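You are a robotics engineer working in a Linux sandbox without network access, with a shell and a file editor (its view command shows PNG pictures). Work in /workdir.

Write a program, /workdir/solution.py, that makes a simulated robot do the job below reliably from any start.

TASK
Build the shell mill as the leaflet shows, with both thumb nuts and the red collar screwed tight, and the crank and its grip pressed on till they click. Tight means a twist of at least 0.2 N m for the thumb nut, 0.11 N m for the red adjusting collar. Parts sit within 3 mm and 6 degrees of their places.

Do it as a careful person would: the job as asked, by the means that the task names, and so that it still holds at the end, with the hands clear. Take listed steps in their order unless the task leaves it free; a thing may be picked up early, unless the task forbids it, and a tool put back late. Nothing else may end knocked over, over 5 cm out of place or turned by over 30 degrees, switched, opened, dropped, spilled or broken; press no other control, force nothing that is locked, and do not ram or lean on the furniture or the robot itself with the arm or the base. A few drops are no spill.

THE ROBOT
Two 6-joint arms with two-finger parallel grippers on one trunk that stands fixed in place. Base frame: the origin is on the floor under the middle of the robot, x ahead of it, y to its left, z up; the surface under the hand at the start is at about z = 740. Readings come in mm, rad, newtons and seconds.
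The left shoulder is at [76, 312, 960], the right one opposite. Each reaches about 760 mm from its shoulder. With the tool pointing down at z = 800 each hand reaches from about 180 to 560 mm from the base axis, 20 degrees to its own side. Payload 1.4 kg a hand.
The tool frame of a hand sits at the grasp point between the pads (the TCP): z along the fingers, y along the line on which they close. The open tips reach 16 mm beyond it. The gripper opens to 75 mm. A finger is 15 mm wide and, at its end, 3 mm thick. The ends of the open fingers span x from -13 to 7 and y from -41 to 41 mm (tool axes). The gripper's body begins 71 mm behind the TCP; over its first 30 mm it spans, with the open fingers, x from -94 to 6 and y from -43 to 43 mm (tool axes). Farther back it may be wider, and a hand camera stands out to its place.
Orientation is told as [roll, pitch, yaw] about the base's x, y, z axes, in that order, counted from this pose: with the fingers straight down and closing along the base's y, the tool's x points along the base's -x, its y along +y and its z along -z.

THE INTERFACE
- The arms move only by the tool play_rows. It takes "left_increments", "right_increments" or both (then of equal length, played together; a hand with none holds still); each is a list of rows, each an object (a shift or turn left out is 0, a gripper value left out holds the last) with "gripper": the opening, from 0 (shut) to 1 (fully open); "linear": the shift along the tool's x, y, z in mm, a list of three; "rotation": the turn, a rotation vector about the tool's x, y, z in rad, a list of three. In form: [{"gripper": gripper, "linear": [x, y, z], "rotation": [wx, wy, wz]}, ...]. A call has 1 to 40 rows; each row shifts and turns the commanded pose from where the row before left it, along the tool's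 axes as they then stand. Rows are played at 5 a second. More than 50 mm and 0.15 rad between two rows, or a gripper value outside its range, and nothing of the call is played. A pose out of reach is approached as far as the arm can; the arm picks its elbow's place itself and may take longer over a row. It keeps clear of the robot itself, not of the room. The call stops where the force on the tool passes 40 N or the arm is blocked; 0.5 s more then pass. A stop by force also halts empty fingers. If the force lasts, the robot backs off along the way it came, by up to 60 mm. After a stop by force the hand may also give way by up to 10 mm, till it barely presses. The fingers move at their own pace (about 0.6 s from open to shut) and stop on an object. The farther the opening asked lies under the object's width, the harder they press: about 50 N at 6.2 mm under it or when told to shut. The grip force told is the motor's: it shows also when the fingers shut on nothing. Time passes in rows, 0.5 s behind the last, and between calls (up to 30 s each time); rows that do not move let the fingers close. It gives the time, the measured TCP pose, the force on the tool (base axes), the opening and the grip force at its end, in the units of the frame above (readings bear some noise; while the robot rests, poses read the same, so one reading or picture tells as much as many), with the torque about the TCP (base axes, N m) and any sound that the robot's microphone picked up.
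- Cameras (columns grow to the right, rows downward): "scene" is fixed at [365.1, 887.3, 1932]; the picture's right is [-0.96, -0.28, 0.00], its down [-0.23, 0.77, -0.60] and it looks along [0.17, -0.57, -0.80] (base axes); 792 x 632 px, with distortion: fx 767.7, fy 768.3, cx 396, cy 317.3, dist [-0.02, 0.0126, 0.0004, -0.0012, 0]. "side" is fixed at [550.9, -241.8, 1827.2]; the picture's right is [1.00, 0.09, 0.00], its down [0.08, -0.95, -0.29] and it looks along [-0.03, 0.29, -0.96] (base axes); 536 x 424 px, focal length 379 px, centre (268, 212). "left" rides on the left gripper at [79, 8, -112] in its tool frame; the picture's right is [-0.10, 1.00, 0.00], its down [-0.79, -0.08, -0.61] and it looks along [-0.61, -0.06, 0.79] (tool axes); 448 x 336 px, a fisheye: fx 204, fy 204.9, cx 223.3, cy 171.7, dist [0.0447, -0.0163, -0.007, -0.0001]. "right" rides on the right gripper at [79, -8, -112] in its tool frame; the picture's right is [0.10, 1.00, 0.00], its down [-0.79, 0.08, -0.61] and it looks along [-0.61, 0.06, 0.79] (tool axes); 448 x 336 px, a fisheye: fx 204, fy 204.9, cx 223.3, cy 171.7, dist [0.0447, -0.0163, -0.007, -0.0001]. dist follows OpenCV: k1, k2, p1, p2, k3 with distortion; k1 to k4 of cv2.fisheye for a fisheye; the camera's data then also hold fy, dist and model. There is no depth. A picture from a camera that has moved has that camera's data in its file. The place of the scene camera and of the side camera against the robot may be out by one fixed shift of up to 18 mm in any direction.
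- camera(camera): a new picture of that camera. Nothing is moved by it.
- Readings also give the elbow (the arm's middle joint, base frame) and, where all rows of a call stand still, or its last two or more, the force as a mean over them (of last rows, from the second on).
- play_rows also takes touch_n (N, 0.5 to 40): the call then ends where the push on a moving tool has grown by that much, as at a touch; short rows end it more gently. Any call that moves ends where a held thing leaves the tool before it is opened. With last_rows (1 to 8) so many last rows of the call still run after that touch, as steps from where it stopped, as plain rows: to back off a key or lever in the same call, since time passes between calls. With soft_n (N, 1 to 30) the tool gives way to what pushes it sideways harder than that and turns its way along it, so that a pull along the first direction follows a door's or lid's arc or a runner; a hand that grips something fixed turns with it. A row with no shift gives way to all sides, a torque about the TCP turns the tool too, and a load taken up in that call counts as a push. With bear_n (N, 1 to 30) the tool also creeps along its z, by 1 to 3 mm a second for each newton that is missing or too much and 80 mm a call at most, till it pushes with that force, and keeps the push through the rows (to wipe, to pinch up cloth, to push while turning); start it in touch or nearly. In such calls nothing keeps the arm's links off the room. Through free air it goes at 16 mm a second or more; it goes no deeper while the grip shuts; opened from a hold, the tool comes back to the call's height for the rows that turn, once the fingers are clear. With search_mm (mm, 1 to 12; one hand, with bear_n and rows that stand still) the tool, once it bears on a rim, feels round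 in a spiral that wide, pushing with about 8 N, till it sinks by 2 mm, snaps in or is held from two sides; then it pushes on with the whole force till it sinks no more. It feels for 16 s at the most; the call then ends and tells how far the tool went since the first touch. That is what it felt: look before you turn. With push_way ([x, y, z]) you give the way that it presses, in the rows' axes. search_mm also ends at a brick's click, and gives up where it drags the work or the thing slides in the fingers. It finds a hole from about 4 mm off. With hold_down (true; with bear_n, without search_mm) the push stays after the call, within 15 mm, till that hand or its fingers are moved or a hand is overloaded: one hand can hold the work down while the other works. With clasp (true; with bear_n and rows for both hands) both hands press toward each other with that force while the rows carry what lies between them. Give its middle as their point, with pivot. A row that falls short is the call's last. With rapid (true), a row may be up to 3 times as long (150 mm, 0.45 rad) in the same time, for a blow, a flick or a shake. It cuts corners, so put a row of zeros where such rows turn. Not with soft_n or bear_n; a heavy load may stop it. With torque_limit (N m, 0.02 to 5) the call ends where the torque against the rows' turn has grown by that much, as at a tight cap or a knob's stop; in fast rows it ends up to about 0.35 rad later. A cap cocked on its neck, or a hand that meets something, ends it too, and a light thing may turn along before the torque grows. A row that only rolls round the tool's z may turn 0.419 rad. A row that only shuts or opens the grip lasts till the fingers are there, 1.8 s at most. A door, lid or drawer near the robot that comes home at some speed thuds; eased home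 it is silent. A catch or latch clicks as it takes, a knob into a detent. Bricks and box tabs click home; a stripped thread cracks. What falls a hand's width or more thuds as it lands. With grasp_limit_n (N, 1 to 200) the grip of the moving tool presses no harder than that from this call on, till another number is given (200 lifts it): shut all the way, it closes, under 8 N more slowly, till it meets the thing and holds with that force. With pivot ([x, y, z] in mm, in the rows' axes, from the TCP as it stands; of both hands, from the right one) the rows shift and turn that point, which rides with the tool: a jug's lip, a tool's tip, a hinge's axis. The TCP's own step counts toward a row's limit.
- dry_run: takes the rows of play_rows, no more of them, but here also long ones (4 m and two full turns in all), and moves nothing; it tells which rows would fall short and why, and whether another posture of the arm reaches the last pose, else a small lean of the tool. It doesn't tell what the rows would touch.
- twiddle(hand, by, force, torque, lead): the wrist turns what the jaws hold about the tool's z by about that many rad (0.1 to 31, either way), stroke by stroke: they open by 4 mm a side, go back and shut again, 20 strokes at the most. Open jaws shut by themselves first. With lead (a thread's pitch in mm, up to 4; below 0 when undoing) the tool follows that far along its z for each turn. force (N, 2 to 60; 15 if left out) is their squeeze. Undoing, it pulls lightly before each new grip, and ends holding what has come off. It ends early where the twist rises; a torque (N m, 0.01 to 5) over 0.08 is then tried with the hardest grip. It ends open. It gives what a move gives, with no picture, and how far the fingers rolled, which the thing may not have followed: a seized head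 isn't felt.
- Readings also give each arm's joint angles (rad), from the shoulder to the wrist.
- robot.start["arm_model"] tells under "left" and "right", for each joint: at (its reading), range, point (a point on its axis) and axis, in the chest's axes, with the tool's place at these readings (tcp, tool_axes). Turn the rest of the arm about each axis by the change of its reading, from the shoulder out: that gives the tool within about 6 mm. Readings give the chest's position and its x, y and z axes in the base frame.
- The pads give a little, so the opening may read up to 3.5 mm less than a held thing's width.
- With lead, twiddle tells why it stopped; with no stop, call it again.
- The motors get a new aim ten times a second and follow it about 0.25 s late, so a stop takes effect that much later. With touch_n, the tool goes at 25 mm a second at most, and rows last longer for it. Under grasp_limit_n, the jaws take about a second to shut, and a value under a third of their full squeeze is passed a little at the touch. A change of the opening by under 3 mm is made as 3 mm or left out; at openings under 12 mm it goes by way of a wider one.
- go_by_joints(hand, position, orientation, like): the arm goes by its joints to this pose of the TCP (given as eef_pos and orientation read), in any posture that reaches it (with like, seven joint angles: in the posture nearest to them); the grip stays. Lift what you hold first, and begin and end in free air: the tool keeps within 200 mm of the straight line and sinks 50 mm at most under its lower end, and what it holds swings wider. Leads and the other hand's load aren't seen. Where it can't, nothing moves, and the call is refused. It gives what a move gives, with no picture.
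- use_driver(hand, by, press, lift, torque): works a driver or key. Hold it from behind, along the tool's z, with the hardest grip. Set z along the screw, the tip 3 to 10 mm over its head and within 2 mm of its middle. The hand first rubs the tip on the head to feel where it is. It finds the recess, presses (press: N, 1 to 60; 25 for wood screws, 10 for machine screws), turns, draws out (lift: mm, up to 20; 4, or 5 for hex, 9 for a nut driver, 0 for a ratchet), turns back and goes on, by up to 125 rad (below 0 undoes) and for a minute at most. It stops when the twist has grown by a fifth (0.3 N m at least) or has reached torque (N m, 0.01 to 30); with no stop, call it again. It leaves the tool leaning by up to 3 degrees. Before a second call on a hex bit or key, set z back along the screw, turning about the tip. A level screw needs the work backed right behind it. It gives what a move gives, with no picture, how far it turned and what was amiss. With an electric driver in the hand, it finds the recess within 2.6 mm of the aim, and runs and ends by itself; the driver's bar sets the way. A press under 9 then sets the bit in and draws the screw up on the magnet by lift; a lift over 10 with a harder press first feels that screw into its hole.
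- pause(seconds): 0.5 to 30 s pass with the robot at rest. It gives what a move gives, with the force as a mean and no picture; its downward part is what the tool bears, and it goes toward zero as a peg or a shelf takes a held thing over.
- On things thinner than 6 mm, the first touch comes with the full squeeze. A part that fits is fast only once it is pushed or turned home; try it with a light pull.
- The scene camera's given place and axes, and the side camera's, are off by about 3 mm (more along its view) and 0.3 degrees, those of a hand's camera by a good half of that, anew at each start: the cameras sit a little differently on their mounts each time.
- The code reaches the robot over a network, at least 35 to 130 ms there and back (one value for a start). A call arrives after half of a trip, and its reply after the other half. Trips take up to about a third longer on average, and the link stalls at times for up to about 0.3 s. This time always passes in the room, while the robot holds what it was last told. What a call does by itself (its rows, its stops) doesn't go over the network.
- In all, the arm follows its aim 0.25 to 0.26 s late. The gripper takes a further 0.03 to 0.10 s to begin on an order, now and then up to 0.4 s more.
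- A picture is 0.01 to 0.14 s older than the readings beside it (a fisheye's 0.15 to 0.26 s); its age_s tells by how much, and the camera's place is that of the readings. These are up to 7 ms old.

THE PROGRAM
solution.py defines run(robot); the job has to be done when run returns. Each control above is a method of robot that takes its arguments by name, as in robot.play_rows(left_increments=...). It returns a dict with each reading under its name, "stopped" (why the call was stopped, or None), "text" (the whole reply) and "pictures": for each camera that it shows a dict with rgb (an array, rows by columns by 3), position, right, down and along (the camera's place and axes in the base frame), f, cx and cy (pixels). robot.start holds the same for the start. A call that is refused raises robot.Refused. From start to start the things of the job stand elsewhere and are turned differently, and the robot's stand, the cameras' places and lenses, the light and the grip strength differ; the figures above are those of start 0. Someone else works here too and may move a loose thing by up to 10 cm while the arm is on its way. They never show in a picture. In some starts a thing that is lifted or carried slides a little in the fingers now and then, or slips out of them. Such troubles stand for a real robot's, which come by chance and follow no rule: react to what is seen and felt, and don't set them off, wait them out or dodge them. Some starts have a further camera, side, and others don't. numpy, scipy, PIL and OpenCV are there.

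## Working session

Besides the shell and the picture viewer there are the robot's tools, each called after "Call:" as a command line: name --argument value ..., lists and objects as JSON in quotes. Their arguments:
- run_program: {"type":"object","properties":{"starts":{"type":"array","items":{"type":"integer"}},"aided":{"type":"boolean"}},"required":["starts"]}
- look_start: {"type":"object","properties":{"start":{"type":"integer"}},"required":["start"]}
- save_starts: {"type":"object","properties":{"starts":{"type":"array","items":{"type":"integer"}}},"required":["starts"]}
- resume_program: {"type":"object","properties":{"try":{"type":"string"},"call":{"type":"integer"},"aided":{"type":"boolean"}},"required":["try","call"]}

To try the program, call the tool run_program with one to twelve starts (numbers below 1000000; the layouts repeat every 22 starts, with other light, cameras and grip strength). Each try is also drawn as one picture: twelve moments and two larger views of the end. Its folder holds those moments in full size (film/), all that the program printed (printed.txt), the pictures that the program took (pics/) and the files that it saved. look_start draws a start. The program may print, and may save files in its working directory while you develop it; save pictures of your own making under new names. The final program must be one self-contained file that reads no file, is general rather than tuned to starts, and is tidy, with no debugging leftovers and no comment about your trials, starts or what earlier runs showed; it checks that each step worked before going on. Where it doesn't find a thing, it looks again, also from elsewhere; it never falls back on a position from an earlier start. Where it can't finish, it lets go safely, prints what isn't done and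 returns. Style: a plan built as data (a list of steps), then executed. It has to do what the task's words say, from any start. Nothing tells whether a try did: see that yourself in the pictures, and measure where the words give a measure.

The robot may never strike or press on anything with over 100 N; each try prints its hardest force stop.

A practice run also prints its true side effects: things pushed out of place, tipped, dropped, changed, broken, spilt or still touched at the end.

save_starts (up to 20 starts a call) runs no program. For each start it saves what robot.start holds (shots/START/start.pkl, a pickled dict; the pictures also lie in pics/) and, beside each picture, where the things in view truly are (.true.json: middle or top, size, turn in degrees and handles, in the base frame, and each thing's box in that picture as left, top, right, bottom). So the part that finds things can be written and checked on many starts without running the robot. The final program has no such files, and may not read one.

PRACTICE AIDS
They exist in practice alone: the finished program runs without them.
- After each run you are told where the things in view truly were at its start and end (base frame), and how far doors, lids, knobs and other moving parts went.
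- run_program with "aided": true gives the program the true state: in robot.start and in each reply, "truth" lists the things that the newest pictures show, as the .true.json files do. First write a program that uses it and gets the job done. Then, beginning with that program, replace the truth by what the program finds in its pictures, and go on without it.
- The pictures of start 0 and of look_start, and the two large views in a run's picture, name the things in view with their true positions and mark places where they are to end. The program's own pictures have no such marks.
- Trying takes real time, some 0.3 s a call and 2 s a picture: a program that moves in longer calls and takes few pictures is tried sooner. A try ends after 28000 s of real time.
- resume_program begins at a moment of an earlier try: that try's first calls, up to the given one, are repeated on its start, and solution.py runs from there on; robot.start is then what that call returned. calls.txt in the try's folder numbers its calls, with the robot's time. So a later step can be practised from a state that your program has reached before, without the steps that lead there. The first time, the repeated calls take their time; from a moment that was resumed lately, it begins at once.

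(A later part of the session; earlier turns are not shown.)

```bash
cd /workdir && cat src/run.py src/fit.py
```

```text
# ---------------------------------------------------------------- the plan

SPINDLE_SEAT = (0, 0, 61.3)
ON_SPINDLE = Gate("spindle", (0, 0, 146))
ON_STUDS = Gate("base", (0, 0, STUD_TOP))
LEFT_STUD, RIGHT_STUD = (Gate("base", (0, side * STUD_Y, STUD_TOP)) for side in (1, -1))
ATTEMPTS = 5

PLAN = [
    Step("slide", "drawer", (-18.5, 0, 7.5), [Gate("base", (-107, 0, 12.5), 1.4)], travel=55),
    Step("lower", "foot", (0, 0, 58), [Gate("base", (0, 0, 68))], slack=6),
    Step("lower", "spindle", SPINDLE_SEAT, [Gate("foot", (0, 0, 20), 1.5)], slack=3),
    Step("lower", "sweeper", (0, 0, 82), [ON_SPINDLE], slack=50),
    Step("lower", "cone", (0, 0, 94), [ON_SPINDLE], slack=50),
    Step("lower", "worm", (0, 0, 118), [ON_SPINDLE], slack=50),
    Step("lower", "housing", (0, 0, 68), [ON_STUDS], slack=50),
    Step("lower", "ring", (0, 0, 94), [Gate("housing", (0, 0, 32), 1.5)], slack=10),
    Step("lower", "hopper", (0, 0, 120), [Gate("base", (0, 0, STUD_TOP - 29))], slack=10),
    Step("lower", "guard", (0, 0, 143.5), [ON_SPINDLE], slack=30),
    Step("lower", "bridge", (0, 0, 160), [Gate("spindle", (0, 0, 146), 3.0), ON_STUDS], slack=10),
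    Step("lower", "top", (0, 0, 166), [ON_SPINDLE, Gate("bridge", (0, 0, 20))], slack=6),
    Step("screw", "left nut", (0, STUD_Y, 170), [LEFT_STUD], travel=8, lead=1.25),
    Step("screw", "right nut", (0, -STUD_Y, 170), [RIGHT_STUD], travel=8, lead=1.25, twist=0.2),
    Step("screw", "left nut", (0, STUD_Y, 170), [LEFT_STUD], travel=8, lead=1.25, twist=0.2),
    Step("screw", "collar", (0, 0, 172), [Gate("bridge", (0, 0, 29))], travel=4.5, lead=1.75, twist=0.11),
    Step("press", "crank", (0, 0, 196.5), [Gate("collar", (0, 0, 35))], travel=2.5),
    Step("lower", "brush", (*CUP, 8), [Gate("base", (*CUP, 29))], slack=6),
    Step("press", "grip", (0, -73.5, 202), [Gate("crank", (0, -73.5, 22))], travel=3),
]


def persevere(fitter, action, remedy):
    """Tries an action, and after each setback a remedy and then the action again; tells if it worked."""
    for fitter.setbacks in range(ATTEMPTS):
        try:
            if fitter.setbacks:
                remedy()
            action()
            return True
        except (Setback, ValueError, fitter.robot.Refused) as trouble:
            print("Setback:", trouble)
            trouble_log(fitter)  #DEV
    return False


def run(robot):
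    fitter, left = Fitter(robot, dict.fromkeys(step.part for step in PLAN)), list(PLAN)
    if persevere(fitter, fitter.prepare, lambda: None):
        while left and persevere(fitter, lambda: fitter.perform(left[0]), lambda: fitter.recover(left[0])):
            left.pop(0)
        persevere(fitter, fitter.free_hands, lambda: None)
    print("Not done: " + ", ".join(f"{step.skill} the {step.part}" for step in left) if left else "The mill is built.")


# ---------------------------------------------------------------- fitting parts to the mill

STAGE, HARDEST_PUSH = 15.0, 34.0
HEADINGS = np.arange(120, -121, -5) * DEGREE


@dataclass
class Gate:
    """A narrow place on a part's way: where its origin is then, in the frame of a guide, and how far off it may be."""
    guide: str
    point: tuple
    leeway: float = 1.1


@dataclass
class Step:
    """A step of the leaflet: the skill that does it, the part, and its seat in the mill's frame.

    slack is how far short of its seat the part may be let go, travel how far it is pushed or screwed after it is
    set on, lead its thread's pitch, and twist what makes it tight (N m)."""
    skill: str
    part: str
    seat: tuple
    gates: tuple
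    slack: float = 0.0
    travel: float = 0.0
    lead: float = 0.0
    twist: float = 0.0


def sits(place, seat, travel):
    """Tells whether a pose is that of a seat, or lies up to travel above it."""
    off = inverse(seat) @ place
    return norm(off[:3, 3] - UP * np.clip(off[2, 3], 0, travel)) < 3 and lean_of(off) < (8 if travel else 5)


class Fitter(Bench):
    """Fits parts to the mill with one hand while the other hand's camera watches from the side."""

    def seat_of(self, step):
        return self.mill.pose @ pose(position=step.seat)

    def gate_pose(self, gate, seat):
        return pose(seat[:3, :3], apply({"base": self.mill, **self.parts}[gate.guide].pose, gate.point))

    def post_watcher(self, arm, places):
        """Brings the other hand's camera to where it shows the held part in all these poses, from the side."""
        body, watcher = arm.held, self.other(arm)
        if watcher.gap > 5:
            watcher.set_gap(0.0)
        ahead = unit((body.middle - arm.camera[:3, 3]) * [1, 1, 0])
        points = apply(places, body.shape.skin[::1 + len(body.shape.skin) // 10]).reshape(-1, 3)
        space = Space(self, watcher, other_joints=[arm.joints, *arm.joints_at(places @ inverse(body.local))])
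        self.travel(watcher, space.viewpoints(points, lambda offsets: norm(offsets) / 90 + 3 * (
            unit(offsets * [1, 1, 0]) @ ahead) ** 2 + 2 * abs(unit(offsets)[:, 2] - 0.45))[:6])

    def observe(self, arm, guide=None):
        """Finds the held part with both cameras, and a guide that can lean or swing."""
        views = [self.look(name) for name in self.arms]
        if arm.held:
            self.track(arm, views)
        if guide in self.parts:
            body = self.parts[guide]
            if guide == "spindle":
                body.put(self.mill.pose @ pose(position=SPINDLE_SEAT), tilt=1.5, level=0.4, height=0.3)
            body.doubt(level=0.3, yaw=4.0)
            support = self.lock(views, [body])[body]
            print(f"  guide {support:.2f}", apply(inverse(self.mill.pose) @ body.pose, (0, 0, 146 * (guide == "spindle"))))  #DEV
        return views

    def advance(self, arm, place, back, pace):
        """Moves the held part to a pose in short stages, till it is there or sticks; gives by how much it misses."""
        body = arm.held
        length = (body.pose - place)[:3, 3] @ back
        for left in np.linspace(length, 0, 2 + int(abs(length) / STAGE))[1:]:
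            self.steer(arm, shifted(place, back * left), pace=pace, free=False)
            if (body.pose - place)[:3, 3] @ back > left + 4:
                break
        return (body.pose - place)[:3, 3]

    def ease_in(self, arm, place, back, pace, forces):
        """Advances the held part; where it sticks, pushes it on and toward its line. Tells if it got there."""
        body = arm.held
        for force in (*forces, None):
            miss = self.advance(arm, place, back, pace)
            print("  sink", miss, turn_vector(body.pose @ inverse(place)) / DEGREE)  #DEV
            if miss @ back < 3.5 or force is None:
                return miss @ back < 3.5
            aside = miss - back * (miss @ back)
            arm.exert(shifted(place, back * (miss @ back - 2)) @ inverse(body.local), [0.4, 0.8, 1, 1, 0.6, 0.3],
                      force=-force * (back + 0.4 * aside / max(norm(aside), 1.5)))
            print("  bore", (body.pose - place)[:3, 3])  #DEV

    def pass_gate(self, arm, gate, seat, back):
        """Lines the held part up before a gate, always coming from farther back, and moves it through."""
        body = arm.held
        for leeway in gate.leeway + np.linspace(0, 1.2, 8):
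            if (body.pose - self.gate_pose(gate, seat))[:3, 3] @ back < 10:
                self.steer(arm, shifted(self.gate_pose(gate, seat), back * 16), free=False)
            self.steer(arm, shifted(self.gate_pose(gate, seat), back * 5), pace=3.0)
            self.observe(arm, gate.guide)
            place = self.gate_pose(gate, seat)
            miss = (body.pose - place)[:3, 3]
            print("  gate miss", miss, turn_vector(body.pose @ inverse(seat)) / DEGREE)  #DEV
            beyond = shifted(place, -back * min(8.0, (place - seat)[:3, 3] @ back))
            if norm(np.cross(miss, back)) < leeway and self.ease_in(arm, beyond, back, 2.0, [2.5] * (gate.guide != "spindle")):
                return
        raise Setback(f"the {body.name} doesn't go on")

    def bring(self, step, goal, keep_clear=()):
        """Fetches a step's part and takes it through the gates to a stop; gives the move that did it."""
        body, back = self.parts[step.part], unit(goal.way)
        move = self.fetch(body, [goal], keep_clear)
        arm, entry = move.arm, shifted(move.place, goal.way)
        first = self.gate_pose(step.gates[0], move.place)
        self.carry(arm, shifted(entry, UP * 25 * (1 - back[2])))
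        self.post_watcher(arm, np.array([shifted(first, 8 * back), first, shifted(move.place, back * move.short)]))
        self.observe(arm, step.gates[0].guide)
        try:
            for gate in step.gates:
                self.pass_gate(arm, gate, move.place, back)
            self.ease_in(arm, shifted(move.place, back * move.short), back, 5.0, (2.5, 2.5, 4.0))
            print("  lowered", (inverse(self.mill.pose) @ body.pose)[:3, 3], "short", move.short)  #DEV
            if (body.pose - move.place)[:3, 3] @ back > move.short + 6:
                raise Setback(f"the {body.name} sticks short of its place")
        except Setback:
            if arm.held:
                self.advance(arm, entry, -back, 6.0)
            raise
        return move

    def way_down(self, step):
        """The stop where a step's part comes to rest, with a way that begins above all that stands under it."""
        rest = shifted(self.seat_of(step), UP * step.travel)
        height = max((self.gate_pose(step.gates[0], rest) - rest)[2, 3] + 20, self.headroom(self.parts[step.part], rest))
        return Stop(rest, UP * height, step.slack)

    def check_seat(self, body, seat, views, travel=0.0):
        """Makes sure that the views show a part on its seat, or up to travel above it; then it counts as fitted."""
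        body.score = self.lock(views, [body])[body]
        print("  seated", (inverse(self.mill.pose) @ body.pose)[:3, 3], turn_vector(inverse(seat) @ body.pose) / DEGREE, round(body.score, 2))  #DEV
        body.fitted = body.score > SUPPORTED and sits(body.pose, seat, travel)
        if not body.fitted:
            body.put(None)
            raise Setback(f"the {body.name} doesn't sit in its place")

    def leave(self, arm, rest, travel=0.0):
        """Lets go of a part and checks that it comes to rest as it should, up to travel above its seat."""
        body = arm.held
        try:
            self.let_go(arm, 5 * UP - 25 * arm.tool[:3, 2])
        finally:
            body.put(None)
        views = self.observe(arm)
        body.put(rest, level=1.0, height=3.0, yaw=4.0, tilt=1.5)
        self.check_seat(body, shifted(rest, -UP * travel), views, travel)
        self.park(self.other(arm))

    @contextmanager
    def holding(self, body, move, seat):
        """Holds a part that the mill bears, and whatever happens leaves it there."""
        self.take(body, move)
        move.arm.lag.take_load(0.0)
        try:
            yield
        finally:
            if move.arm.held:
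                self.leave(move.arm, seat)

    def find_on_mill(self, step):
        """Looks for a part on its seat and on its way there; it stays unknown if it isn't seen."""
        body, seat = self.parts[step.part], self.seat_of(step)
        way = (self.gate_pose(step.gates[0], seat) - seat)[:3, 3]
        places = shifted(seat, np.outer(np.arange(0, norm(way) + 4, 3), unit(way)))
        points, views = apply(places, [body.pivot])[:, 0], []
        for arm in self.arms.values():
            arm.set_gap(0.0)
            views += [self.view(arm, points, lambda offsets: norm(offsets) / 90 + 4 * abs(unit(offsets)[:, 2] - rise))
                      for rise in (0.7, 0.3)]
        fits = [refine(views, body.shape, place, self.things, spreads(tilt=4, yaw=6, level=2, height=2)) for place in places]
        print("  on mill", np.array([support for _, support in fits]))  #DEV
        place, body.score = max(fits, key=lambda fit: fit[1])
        if body.score > 0.33:
            body.put(place, level=1.0, height=1.0, yaw=3.0, tilt=2.0)
            body.fitted = sits(place, seat, step.travel)
            print("  found", (inverse(self.mill.pose) @ place)[:3, 3], turn_vector(inverse(seat) @ place) / DEGREE, body.fitted)  #DEV

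    def recover(self, step):
        """After a setback: frees the hands, and looks on the mill for a part that was last seen there."""
        self.unsettle()
        self.free_hands()
        body = self.parts[step.part]
        if not body.known and body.last_seen is not None and norm((body.last_seen - self.seat_of(step)[:3, 3])[:2]) < 60:
            self.find_on_mill(step)

    def perform(self, step):
        getattr(self, step.skill)(step)
        if step.travel:
            self.unsettle()

    def lower(self, step):
        """Brings a part down to where it rests."""
        if not self.parts[step.part].fitted:
            move = self.bring(step, self.way_down(step))
            self.leave(move.arm, move.place, step.travel)

    def swing_of(self, body):
        """How far the crank or its grip is swung round the spindle from where it belongs."""
        x, y, _ = apply(inverse(self.mill.pose) @ body.pose, 2 * body.pivot)
        return math.atan2(x, -y)

    def true_up(self, arm):
        """Swings the held crank or grip round the spindle to where it belongs."""
        self.post_watcher(arm, arm.held.pose[None])
        goal = arm.tool
        for _ in range(5):
            self.observe(arm)
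            swing = self.swing_of(arm.held)
            print("  swing", round(swing / DEGREE, 1), (inverse(self.mill.pose) @ arm.held.pose)[:3, 3])  #DEV
            if abs(swing) < 0.015:
                break
            goal = turned(goal, -UP * np.clip(swing, -0.15, 0.15), self.mill.pose[:3, 3])
            arm.glide(goal, pace=3.0, free=False)

    def push_home(self, arm):
        """Pushes the held part down in ever harder pulses till it clicks."""
        body, might, arm.clicks = arm.held, min(HARDEST_PUSH, arm.might(arm.joints)), 0
        for force in (14, min(24, might), might, might, might + 4, might + 8):
            if arm.held and not body.clicked:
                ramp = np.linspace(1 / force, 1, 2 + int(force / (7 if force <= might else 15)))
                with suppress(Setback):
                    arm.exert(arm.tool, [*ramp, *ramp[::-1], 0], force=-force * UP)
                body.clicked = arm.clicks > 0
                print("  press", force, body.clicked, arm.held and (inverse(self.mill.pose) @ body.pose)[:3, 3])  #DEV

    def press(self, step):
        """Sets a part on its pin, takes it in the firmest hold and pushes it home."""
        self.lower(step)
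        body, seat = self.parts[step.part], self.seat_of(step)
        stop = Stop(body.pose, UP * 30, push=HARDEST_PUSH)
        move = Router(self, body).first_move(stop, [stop], list)
        with self.holding(body, move, seat):
            self.push_home(move.arm)
            if not (body.clicked and move.arm.held):
                raise Setback(f"the {body.name} doesn't click home")
            self.true_up(move.arm)
        if abs(self.swing_of(body)) > 0.033:
            raise Setback(f"the {body.name} has swung aside")

    def slide(self, step):
        """Sets the drawer into its opening, then takes it by the knob and slides it home."""
        body, seat, back = self.parts[step.part], self.seat_of(step), -self.mill.pose[:3, 0]
        rest, gate = shifted(seat, back * step.travel), self.gate_pose(step.gates[0], seat)
        goal = Stop(shifted(rest, UP * (gate - rest)[2, 3]), back * ((gate - rest)[:3, 3] @ back + 16), slack=1.0)
        if not body.known or norm(np.cross((body.pose - seat)[:3, 3], back)) > 5:
            swept = self.clear_way(body, shifted(goal.place, np.outer([0, 0.5, 1], goal.way)))
            arm = self.bring(step, goal, [swept]).arm
            self.steer(arm, shifted(rest, -UP), pace=2.0, free=False)
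            self.let_go(arm, UP * 35)
            body.put(rest, level=2.0, yaw=2.0, tilt=0.3, height=0.3)
            self.park(self.other(arm))
        self.confirm(body)
        move = Router(self, body).first_move(Stop(body.pose, UP * 35), [Stop(seat, back * step.travel)], list)
        with self.holding(body, move, seat):
            self.ease_in(move.arm, shifted(seat, -8 * back), back, 5.0, [4.0])
            self.steer(move.arm, shifted(body.pose, -back), free=False)

    def screw(self, step):
        """Sets a part on its thread and runs it down; if the step names a twist, also tightens it."""
        self.lower(step)
        body, seat = self.parts[step.part], self.seat_of(step)
        turner = Turner(self, body, seat)
        turner.run_down(step)
        turner.arm.glide(shifted(turner.arm.tool, 5 * UP - 25 * turner.arm.tool[:3, 2]), gap=turner.bite.width + SPARE_GAP)
        body.doubt(level=1.0, height=2.0, tilt=1.0)
        self.check_seat(body, seat, [self.look(turner.arm.name)])


class Turner:
    """Screws a part down an upright thread, stroke by stroke, with the arm that can swing farthest round it."""

    def __init__(self, world, body, seat):
        self.world, self.body, self.seat = world, body, seat
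        self.bite = Bite(body.kind.bites[0].point + 2.2 * UP, body.kind.bites[0].width)
        strokes = [stroke for arm in world.arms.values() for stroke in self.strokes(arm)]
        if not strokes:
            raise Setback(f"no hand can turn the {body.name}")
        self.arm, self.pitch, self.first, self.last = max(strokes, key=lambda stroke: stroke[2] - stroke[3] - stroke[1])
        self.heading = (self.first + self.last) / 2
        print("  stroke", self.arm.name, self.pitch / DEGREE, self.first / DEGREE, self.last / DEGREE)  #DEV

    def strokes(self, arm):
        """The swings that an arm has reach and room for: the arm, the hand's pitch, its first and last heading."""
        space = Space(self.world, arm, [self.body], [self.world.other(arm).home])
        for pitch in np.radians([35, 40, 45, 50, 55]):
            tools = self.seat @ self.bite.tools(HEADINGS, np.full_like(HEADINGS, pitch))
            fits = np.max([strain(arm, arm.joints_at(shifted(tools, UP * height))) for height in (0, 10)], 0) < 1
            if fits.any():
                fits[fits] = space.room(arm.joints_at(tools[fits]), self.bite.width + SPARE_GAP) > 3
            for first, end in np.flatnonzero(np.diff(fits, prepend=False, append=False)).reshape(-1, 2):
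                yield arm, pitch, HEADINGS[first] - 0.1, HEADINGS[end - 1] + 0.1

    @property
    def height(self):
        return (self.body.pose - self.seat)[2, 3]

    @property
    def twist(self):
        return self.arm.reply[self.arm.name + "_wrist_torque"][2]

    def swing(self, heading, **options):
        shares = np.sin(np.linspace(0, math.pi / 2, 3 + int(abs(heading - self.heading) / 0.2))[1:]) ** 2
        headings, self.heading = self.heading + (heading - self.heading) * shares, heading
        tools = self.body.pose @ self.bite.tools(headings, np.full_like(headings, self.pitch))
        self.arm.follow(self.arm.joints_at(tools), rapid=True, **options)

    def turns_freely(self, pieces):
        """Makes a stroke in a light grip; ends it where the part resists or slips between the jaws."""
        for index, heading in enumerate(np.linspace(self.heading, self.last, pieces + 1)[1:]):
            gap = self.arm.gap
            self.swing(heading, free=False, **({} if index else dict(gap=0.0, grasp_limit_n=10)))
            print("   piece", self.twist, self.arm.gap, (self.arm.tool - self.body.pose @ self.bite.tools(heading, self.pitch))[:3, 3])  #DEV
            if self.twist > 0.2 or (index and abs(self.arm.gap - gap) > 0.45):
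                return False
        return True

    def tighten(self, twist):
        """Twists ever harder in a firm grip; tells if the part withstands well over the twist before the stroke ends."""
        arm, wish, felt = self.arm, twist + 0.21, [0.0]
        arm.set_gap(0.0, grasp_limit_n=FULL_SQUEEZE)
        start, effort, angle = arm.tool, 1.8 * wish, 0.0
        while min(felt[-2:]) < wish and len(felt) < 16 and self.heading + angle > self.last - 0.12:
            arm.exert(turned(start, UP * angle, self.seat[:3, 3]), [1, 1], twist=-UP * effort)
            before, angle = angle, turn_vector(arm.tool @ inverse(start))[2]
            felt.append(self.twist)
            print("   tighten", round(effort, 2), self.twist, round(angle / DEGREE, 1), arm.gap, arm.reply[arm.name + "_wrist_force"])  #DEV
            if abs(angle - before) < 0.035:
                effort = np.clip(effort + 1.2 * (wish + 0.06 - self.twist), effort, 4 * wish)
        self.heading += angle
        arm.exert(turned(start, UP * angle, self.seat[:3, 3]), [0])
        return min(felt[-2:]) >= wish

    def run_down(self, step):
        """Turns the part till it is tight, or with no twist asked till it is at the height of its seat."""
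        arm, body, sink = self.arm, self.body, step.lead * (self.first - self.last) / (2 * math.pi)
        body.put(shifted(self.seat, UP * self.height), level=0.3, height=0.5)
        self.world.reach_for(arm, body, self.bite.tools(self.heading, self.pitch), self.bite.width)
        for count in range(8 + int(1.5 * self.height / sink)):
            self.swing(self.first, gap=self.bite.width + SPARE_GAP)
            near = self.height < 2.2
            if near or count % 3 == 0:
                body.doubt(height=0.6)
                self.world.lock([self.world.look(arm.name)], [body])
                print("  height", count, round(self.height, 2), (arm.tool - body.pose @ self.bite.tools(self.heading, self.pitch))[:3, 3], arm.reply["t"])  #DEV
            if not step.twist and self.height < 0.9:
                return
            if not self.turns_freely(3 if near and step.twist else 1) and near and (not step.twist or self.tighten(step.twist)):
                return
            body.local = shifted(body.local, -UP * sink)
        raise Setback(f"the {body.name} doesn't come tight")
```

```bash
cd /workdir && cat dev.py exp6.py && cat src/job.py
```

```text
import pickle,builtins,traceback
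np.set_printoptions(precision=2,suppress=True,linewidth=200,legacy='1.25')
LOG=open('log.txt','w');NC=[0];PICS=[];NP=[0]
def print(*a,**k): builtins.print(f"[{NC[0]}]",*a,**k,file=LOG,flush=True)
def crop(v,c,half,n=300,pts=()):
    c=np.array(c);o=v.pose[:3,3];a=unit(c-o);r=unit(np.cross(a,UP)) if abs(a[2])<.97 else unit(np.cross(a,[1,0,0]));d=np.cross(a,r)
    g=np.linspace(-half,half,n);P=c+g[None,:,None]*r+g[:,None,None]*d
    uv=v.project(P).astype('f');im=cv2.remap(v.rgb,uv[...,0],uv[...,1],cv2.INTER_CUBIC)[...,::-1].copy()
    for P in pts:
        Q=(P-o)/((P-o)@a)[:,None]*np.linalg.norm(c-o)
        for u in (np.c_[Q@r,Q@d]/half+1)/2*(n-1):
            if abs(u).max()<5000: cv2.circle(im,tuple(int(x*8) for x in u),4,(255,255,0),-1,cv2.LINE_AA,3)
    return im
class Rb:
    def __init__(s,r): s.r=r;s.start=r.start;s.Refused=r.Refused
    def __getattr__(s,n):
        def f(**k):
            o=getattr(s.r,n)(**k);NC[0]+=1
            if o.get('stopped'): print('STOPPED',o['stopped'])
            for l in o['text'].split('\n'):
                if n!='camera' and l and not l.startswith(('t:','left_','right_','chest ','left joints allow','right joints allow','stop')): print('TEXT',l)
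            return o
        return f
FOCUS=[None];TRACE=[];REC=[]
_snap=World.snap
def flush(w):
    while PICS:
        v,n,mot=PICS.pop(0)
        if v.name in SIDE and np.allclose(mot,w.arms[v.name].motors): v.pose=w.cameras[v.name].camera
        REC.append(dict(call=n,name=v.name,pose=v.pose,things={b.name:b.pose for b in w.things},focus=FOCUS[0],tools={h:(a.tool,a.gap) for h,a in w.arms.items()}))
def snap(w,name):
    v=_snap(w,name);PICS.append((v,NC[0],w.arms[name].motors.copy() if name in SIDE else 0));return v
World.snap=snap
WW=[None];_play=Arm.play
def play(a,*x,**k): flush(WW[0]);return _play(a,*x,**k)
Arm.play=play
def hp(t): return f"h{math.atan2(-t[0,1],t[1,1])/DEGREE:.0f} p{math.atan2(-t[2,0],-t[2,2])/DEGREE:.0f}"
_fm=Router.first_move
def fm(s,*a,**k):
    t=time.process_time();m=_fm(s,*a,**k);print('  move',m.arm.name,m.bite.point,'from',apply(inverse(s.world.mill.pose),s.body.middle).round(),hp(s.body.pose@m.grasp),'to',(inverse(s.world.mill.pose)@m.place)[:3,3].round(),hp(m.place@m.grasp),'short',m.short,'cpu %.1f'%(time.process_time()-t));return m
Router.first_move=fm
def checkpoint(w,tag):
    flush(w);nm=lambda b:b and b.name
    S=dict(call=NC[0],cov=w.belief.cov,world={k:v for k,v in vars(w).items() if k not in('robot','belief','arms','cameras','mill','plank','parts')},
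      bodies=[{k:(nm(v) if k=='holder' else v) for k,v in vars(b).items() if k not in('belief','kind','shape')} for b in w.belief.members if isinstance(b,Body)],
      arms={h:{k:(nm(v) if k=='held' else (v.values,v.belief.cov,v.anchor.local) if k=='lag' else v) for k,v in vars(a).items() if k not in('robot','world','belief','lens','fingers','error','reply','bite')} for h,a in w.arms.items()},cams=list(w.cameras),pics=PIC0[0])
    pickle.dump(S,open(f'ck_{tag.replace(" ","_")}.pkl','wb'));print('CHECKPOINT',tag,'t',max(a.reply['t'] for a in w.arms.values()),'cpu %.0f'%time.process_time())
PIC0=[None]
def begin(robot,cls,names,ck=None):
    rb=Rb(robot)
    if ck:
        S=pickle.load(open(ck,'rb'));rb.start={**robot.start,'pictures':S['pics']};NC[0]=S['call']
        if 'left_eef_pos' not in rb.start: rb.start={**rb.pause(seconds=.5),'pictures':S['pics']}
    PIC0[0]={k:{**p,'rgb':np.zeros(p['rgb'].shape[:2]+(0,),'u1')} for k,p in rb.start['pictures'].items()}
    w=WW[0]=cls(rb,names)
    if ck:
        w.belief.cov=S['cov'];vars(w).update(S['world'])
        for b,d in zip([b for b in w.belief.members if isinstance(b,Body)],S['bodies']): vars(b).update(d);b.holder=d['holder'] and w.arms[d['holder']]
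        for h,a in w.arms.items():
            d=dict(S['arms'][h]);a.values[:]=d.pop('values');L=d.pop('lag')
            if 'aim' in d: L=(L[0],block_diag(L[1],np.zeros((6,6))),d.pop('aim'))
            a.lag.values,a.lag.belief.cov,a.lag.anchor.local=L;vars(a).update(d);a.held=d['held'] and w.parts[d['held']];a.refresh()
    return w
def finish():
    flush(WW[0]);pickle.dump(REC,open('rec.pkl','wb'));pickle.dump(TRACE,open('trace.pkl','wb'))
NAMES=[k for k in KINDS if k!='nut']+['left nut','right nut']
class Cap(Exception): pass
def trouble_log(w):
    import sys
    print('   at',' '.join(f'{f.name}' for f in traceback.extract_tb(sys.exc_info()[2])[2:]))
    checkpoint(w,f'f{NC[0]}')
    if max(a.reply['t'] for a in w.arms.values())>CAP: raise Cap()
def run(robot):
    w=begin(robot,Fitter,NAMES,CK)
    try:
        if CK or persevere(w,w.prepare,lambda:None):
            for i in STEPS:
                s=PLAN[i];FOCUS[0]=s.part;checkpoint(w,str(i))
                if not persevere(w,lambda:w.perform(s),lambda:w.recover(s)):
                    print('GAVE UP',s.part)
                    if not persevere(w,w.free_hands,lambda:None) or s.part not in('drawer','brush','guard','sweeper','worm'): break
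            persevere(w,w.free_hands,lambda:None)
    except Exception: print('CRASH',traceback.format_exc()[-900:])
    checkpoint(w,'end');finish()


# ---------------------------------------------------------------- looking and handling

SURVEY = ((-165, 75), (-165, 230), (-165, 400), (20, 400), (20, 230), (105, 20))
SURE_FIND = 0.45


def lean_of(place):
    return math.acos(np.clip(place[2, 2], -1, 1)) / DEGREE


class Bench(World):
    """Moves the arms about the bench, finds the parts, picks them up and puts them down."""

    def travel(self, arm, goals):
        """Goes by a clear way to the first of the goals (joint angles) that has one."""
        for goal in goals:
            path = Space(self, arm).path(goal, 25.0 if arm.held else 40.0) if np.isfinite(goal).all() else None
            if path is not None:
                arm.arrive(path)
                return
        raise Setback(f"the {arm.name} arm finds no clear way")

    def park(self, arm):
        if abs(arm.joints - arm.home).max() > 0.15:
            self.travel(arm, [arm.home])

    def view(self, arm, points, cost, subject=None):
        """Looks at points from the best place that the arm's camera can get to."""
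        self.park(self.other(arm))
        self.travel(arm, Space(self, arm).viewpoints(np.array(points), cost, subject)[:6])
        return self.look(arm.name, skip=[subject])

    def nearer_arm(self, point):
        return min(self.arms.values(), key=lambda arm: norm(point - SHOULDER[arm.name]))

    def get_bearings(self):
        """Finds the mill, and learns from a few looks at it how each arm differs from its readings."""
        fixed = [name for name in self.cameras if name not in self.arms]
        for name in (*fixed, *self.arms):
            fit, place = self.find_mill(self.snap(name))
            if fit > 0.5:
                break
        else:
            raise Setback("the mill's base isn't to be seen")
        self.mill.put(place)
        self.plank.put(place)
        for name, spot in HOLDERS.items():
            self.parts[name].put(place @ pose(position=spot), tilt=1.0, level=0.5, height=0.1)
        for arm in self.arms.values():
            arm.arrive(Space(self, arm).line(arm.joints, arm.home, 40.0))
        for name in fixed:
            self.look(name)
        for arm in self.arms.values():
            back = unit((SHOULDER[arm.name] - self.mill.middle) * [1, 1, 0])
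            for swing, reach, rise in ((0.0, 250, 250), (-0.4, 170, 190), (0.35, 230, 120)):
                wish = yawed(swing * SIDE[arm.name]) @ back * reach + UP * rise
                view = self.view(arm, [self.mill.middle], lambda offsets: norm(offsets - wish) / 50, self.plank)
                self.lock([view], arm.fingers)
            arm.set_gap(0.0)

    def overview(self, arm, point, swing=0.0):
        """A view of a point on the bench, taken from high enough to pass over anything that lies there."""
        wish = yawed(swing) @ unit((SHOULDER[arm.name] - point) * [1, 1, 0]) * 110 + UP * 250
        x, y, _ = apply(inverse(self.mill.pose), point)
        if x > PLATE[1, 0] and abs(y) < PLATE[1, 1]:
            wish = yawed(swing / 2) @ [-30, SIDE[arm.name] * 200, 230]
        return self.view(arm, [point], lambda offsets: norm(offsets - wish) / 50 + 10 * (offsets[:, 2] < 205))

    def survey(self):
        return [self.overview(arm, apply(self.mill.pose, [x, SIDE[arm.name] * y, 0]))
                for arm in reversed(self.arms.values()) for x, y in SURVEY]

    def close_ups(self, body, count):
        """Near views of a part from directions that differ well."""
        arm, views = self.nearer_arm(body.middle), []
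        points = apply(body.pose, body.shape.skin[::1 + len(body.shape.skin) // 20])
        if arm.gap > 5:
            arm.set_gap(0.0)

        def cost(offsets):
            alike = sum(np.exp(4 * (unit(offsets) @ unit(view.pose[:3, 3] - body.middle) - 1)) for view in views)
            return abs(norm(offsets) - 100 - 1.5 * body.shape.radius) / 50 + 3 * alike - unit(offsets)[:, 2]

        for _ in range(count):
            views.append(self.view(arm, points, cost, body))
        return views

    def find_parts(self, bodies, views):
        """Finds parts in views, and looks closer at those that are unclear or don't stand upright."""
        studied = {}
        for _ in range(4):
            for body in bodies:
                body.put(None)
            Finder(self, views).find(bodies)
            print("found", *(f"{b.name}:{b.score:.2f}" + (f"(t{lean_of(b.pose):.0f})" if b.known and lean_of(b.pose) > 2 else "") for b in bodies))  #DEV
            bodies = [body for body in bodies if not body.known or body.score < SURE_FIND or lean_of(body.pose) > 8]
            fresh = [body for body in bodies if body.known and norm(body.middle - studied.get(body, np.inf)) > 25]
            if not fresh:
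                break
            for body in sorted(fresh, key=lambda body: -body.middle[1]):
                studied[body] = body.middle
                views = views + self.close_ups(body, 3)

    def take_stock(self):
        views = self.survey()
        self.leaflet = Finder(self, views).leaflet()
        self.find_parts([body for body in self.parts.values() if not body.known], views)

    def prepare(self):
        self.get_bearings()
        self.take_stock()

    def unsettle(self):
        for arm in self.arms.values():
            arm.unsettle(self.mill.middle)

    def seek(self, body):
        """Finds a part that isn't where it was believed to be: first near there, then all over the bench."""
        body.put(None)
        views = []
        if body.last_seen is not None:
            point = np.append(body.last_seen[:2], self.mill.pose[2, 3])
            views = [self.overview(self.nearer_arm(point), point, swing) for swing in (-0.8, 0.8)]
            self.find_parts([body], views)
        if not body.known or body.score < SURE_FIND:
            body.put(None)
            self.find_parts([body], views + self.survey())
        if not body.known:
            raise Setback(f"the {body.name} isn't to be seen")

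    def confirm(self, body):
        """Makes sure by a near view where a loose part lies."""
        for least in (0.3, 0.18):
            if not body.known:
                self.seek(body)
            views = self.close_ups(body, 1)
            body.doubt(level=1.0, yaw=2.0)
            body.score = self.lock(views, [body])[body]
            print("  confirm", body.name, round(body.score, 2))  #DEV
            if body.score > least:
                return
            body.put(None)
        raise Setback(f"the {body.name} isn't where it seemed to be")

    def free_spots(self, body, keep_clear=()):
        """The roomiest spots of the board for a part, and a tree of all that is in the way on it."""
        radius, spots = body.shape.radius, []
        others = np.vstack([apply(thing.pose, thing.shape.skin) for thing in self.things if thing is not body] + list(keep_clear))
        grid = apply(self.mill.pose, lattice(BOARD[0] + radius + 4, BOARD[1] - radius - 4, 10).reshape(-1, 3))
        tree = KDTree(others[:, :2])
        merit = np.minimum(tree.query(grid[:, :2])[0] - radius, 70) - 0.02 * norm(grid - body.middle)
        while len(spots) < 12 and merit.max() > -30:
            spots.append(grid[merit.argmax()])
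            merit[norm(grid - spots[-1]) < 70] = -np.inf
        return spots, tree

    def halts(self, body, rests, keep_clear=()):
        """Stops on free spots of the board."""
        (spots, tree), shape, stops = self.free_spots(body, keep_clear), body.shape, []
        for spot, rest in itertools.product(spots, rests):
            repeats = body.kind.repeats if abs(rest[2, 2]) > 0.99 else 1
            for yaw in np.radians(np.arange(0, 360 / repeats, 30) if repeats else [0]):
                place = pose(yawed(yaw) @ rest, spot) @ pose(position=-shape.middle)
                skin = apply(place, shape.skin)
                if tree.query(skin[::3, :2])[0].min() > 10:
                    stops.append(Stop(shifted(place, UP * (spot[2] - skin[:, 2].min())), UP * 30, cost=lean_of(place) / 180))
        return stops

    def reach_for(self, arm, body, grasp, width):
        """Brings the open jaws round a part from above."""
        self.park(self.other(arm))
        arm.set_gap(width + SPARE_GAP)
        tips = apply(body.pose @ grasp, FINGER_RIM)[:, 2].min()
        over = min(apply(body.pose, body.shape.skin)[:, 2].max() - tips, 90) + 12
        self.travel(arm, [arm.joints_at(shifted(body.pose @ grasp, UP * over))])
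        for height, pace in ((8, 8.0), (0, 3.0)):
            support = self.lock([self.look(arm.name, skip=[body])], [body])[body]
            print(f"  hover {support:.2f}")  #DEV
            if support < 0.35 * min(body.score, 0.6):
                raise Setback(f"the {body.name} has been moved")
            arm.glide(shifted(body.pose @ grasp, UP * height), pace)
        for _ in range(2):
            miss = (inverse(body.pose @ grasp) @ arm.tool)[:3, 3]
            print("  grasp miss", arm.tool[:3, :3] @ miss)  #DEV
            if norm(miss[::2]) < 1.5:
                break
            arm.glide(body.pose @ grasp, pace=3.0)

    def grip(self, arm, body, grasp, bite):
        """Shuts the jaws, which centre the part and turn it square to themselves."""
        arm.set_gap(0.0, grasp_limit_n=FULL_SQUEEZE)
        print("  gap", arm.gap, bite.width, arm.reply[arm.name + "_finger_force"])  #DEV
        if not -min(4.5, 0.7 * bite.width) < arm.gap - bite.width < 2:
            raise Setback(f"the jaws didn't close on the {body.name} as planned")
        body.hand_to(arm)
        arm.hold(body)
        flat = len(bite.headings) < 3
        self.belief.loosen(body.slot, np.array([0.05, 0.012, 0.05 * flat + 0.01, 0.4, 3.0, 0.4]))
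        point, across = apply(body.local, bite.point), (body.local @ grasp)[:3, 1]
        link = np.hstack([spin(np.eye(3), apply(body.local, body.pivot), point), slide(np.eye(3))])
        axes = np.eye(3)[::2] if flat else unit(np.cross(body.local[:3, 2], [0, 1, 0]))[None]
        self.belief.measure(self.belief.widen(body.slot, np.vstack([link[4], axes @ link[:3]])),
                            [-point[1], *axes @ np.cross(across, [0, 1, 0])], [0.3] + [0.01] * len(axes))

    def take(self, body, move):
        self.reach_for(move.arm, body, move.grasp, move.bite.width)
        self.grip(move.arm, body, move.grasp, move.bite)

    def track(self, arm, views):
        """Finds how the held part sits in the jaws, also if it has slid."""
        body = arm.held
        for shift, angle in ((0.5, 0.015), (5.0, 0.17)):
            before = body.local
            self.belief.loosen(body.slot, np.array([angle / 5, angle, angle / 5, shift, shift / 10, shift]))
            support = self.lock(views, [body])[body]
            slid = norm(apply(body.local, body.pivot) - apply(before, body.pivot))
            swing = norm(turn_vector(inverse(before) @ body.local))
            print(f"  track {support:.2f} slid {slid:.1f} {swing / DEGREE:.1f}" + " WIDE" * (shift > 1))  #DEV
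            if support > SUPPORTED and slid < 1.5 and swing < 0.03:
                break

    def steer(self, arm, place, **options):
        arm.glide(place @ inverse(arm.held.local), **options)

    def carry(self, arm, place):
        self.travel(arm, [arm.joints_at(place @ inverse(arm.held.local))])

    def let_go(self, arm, way):
        """Opens the jaws and draws the hand away."""
        arm.held.hand_to(None)
        arm.hold(None)
        arm.glide(shifted(arm.tool, way), gap=arm.gap + SPARE_GAP)

    def put_down(self, arm, place):
        body = arm.held
        self.carry(arm, shifted(place, UP * 25))
        self.track(arm, [self.look(arm.name)])
        self.steer(arm, shifted(place, UP * 6))
        self.steer(arm, shifted(place, -UP), pace=2.0, free=False)
        self.let_go(arm, UP * 35)
        body.put(place, level=2.5, yaw=5.0, tilt=0.3 + lean_of(place) / 30, height=0.3)
        self.look(arm.name)

    def set_aside(self, arm):
        """Puts the held part down on a free spot, as nearly upright as the hold allows."""
        body, space = arm.held, Space(self, arm, [arm.held])
        spots, tree = self.free_spots(body)
        headings, pitches = (grid.ravel() * DEGREE for grid in np.meshgrid(range(-90, 91, 15), range(-30, 90, 2)))
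        places = pose(attitude(headings, pitches) @ body.local[:3, :3]) @ pose(position=-body.pivot)
        skin = body.shape.skin[ConvexHull(body.shape.skin).vertices]
        places = shifted(places, -UP * apply(places, skin)[..., 2].min(1, keepdims=True))
        places = shifted(places, np.array(spots)[:, None]).reshape(-1, 4, 4)
        joints = [arm.joints_at(shifted(places, UP * height) @ inverse(body.local)) for height in (0, 35)]
        costs = strain(arm, joints[0]) + strain(arm, joints[1]) + 10 * np.arccos(np.clip(places[:, 2, 2], -1, 1))
        for index in np.argsort(costs)[:np.isfinite(costs).sum()][:400]:
            lift = max(0.0, 2 - space.floor_room(arm.frames(joints[0][[index]])[2], arm.gap)[0])
            if (lift < 8 and tree.query(apply(places[index], skin)[:, :2])[0].min() > 10
                    and space.room(joints[0][[index]], arm.gap + SPARE_GAP, floor_worth=np.nan)[0] > 5):
                return self.put_down(arm, shifted(places[index], UP * lift))
        raise Setback(f"there is no place to put the {body.name} down")

    def headroom(self, body, place):
        """How far a part has to rise from a pose to be clear of all that stands under it or reaches through it."""
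        others = np.vstack([apply(thing.pose, thing.shape.skin) for thing in self.things if thing is not body])
        own = apply(place, [body.pivot, *body.shape.skin])
        under = KDTree(own[:, :2]).query(others[:, :2], distance_upper_bound=8)[0] < 8
        return others[under, 2].max(initial=0.0) + 14 - own[:, 2].min()

    def fetch(self, body, goals, keep_clear=()):
        """Takes a part in a hold that suits one of the goals, putting it down on the way if need be."""
        for _ in range(6):
            self.confirm(body)
            rests = [rest for rest in body.kind.rests if rest[2, 2] > body.pose[2, 2] - 0.25]
            start = Stop(body.pose, UP * max(32.0, self.headroom(body, body.pose)))
            move = Router(self, body).first_move(start, goals, lambda: self.halts(body, rests, keep_clear))
            self.take(body, move)
            move.arm.glide(shifted(move.arm.tool, start.way))
            self.track(move.arm, [self.look(move.arm.name)])
            if move.last:
                return move
            self.put_down(move.arm, move.place)
        raise Setback(f"the {body.name} can't be turned the right way")

    def clear_way(self, body, places):
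        """Moves the other loose parts out of the room that a part takes up in these poses."""
        swept = apply(places, body.shape.skin).reshape(-1, 3)
        for part in self.parts.values():
            if part is not body and part.known and KDTree(swept).query(apply(part.pose, part.shape.skin))[0].min() < 12:
                move = self.fetch(part, self.halts(part, part.kind.rests[:1], [swept]), [swept])
                self.put_down(move.arm, move.place)
        return swept

    def free_hands(self):
        """Puts down what is still held and parks the arms."""
        for arm in sorted(self.arms.values(), key=lambda arm: (bool(arm.held), arm.gap)):
            if arm.held:
                self.track(arm, [self.look(arm.name)])
                self.set_aside(arm)
            elif arm.gap > 2:
                arm.set_gap(arm.gap + SPARE_GAP / 2)
            self.park(arm)
```

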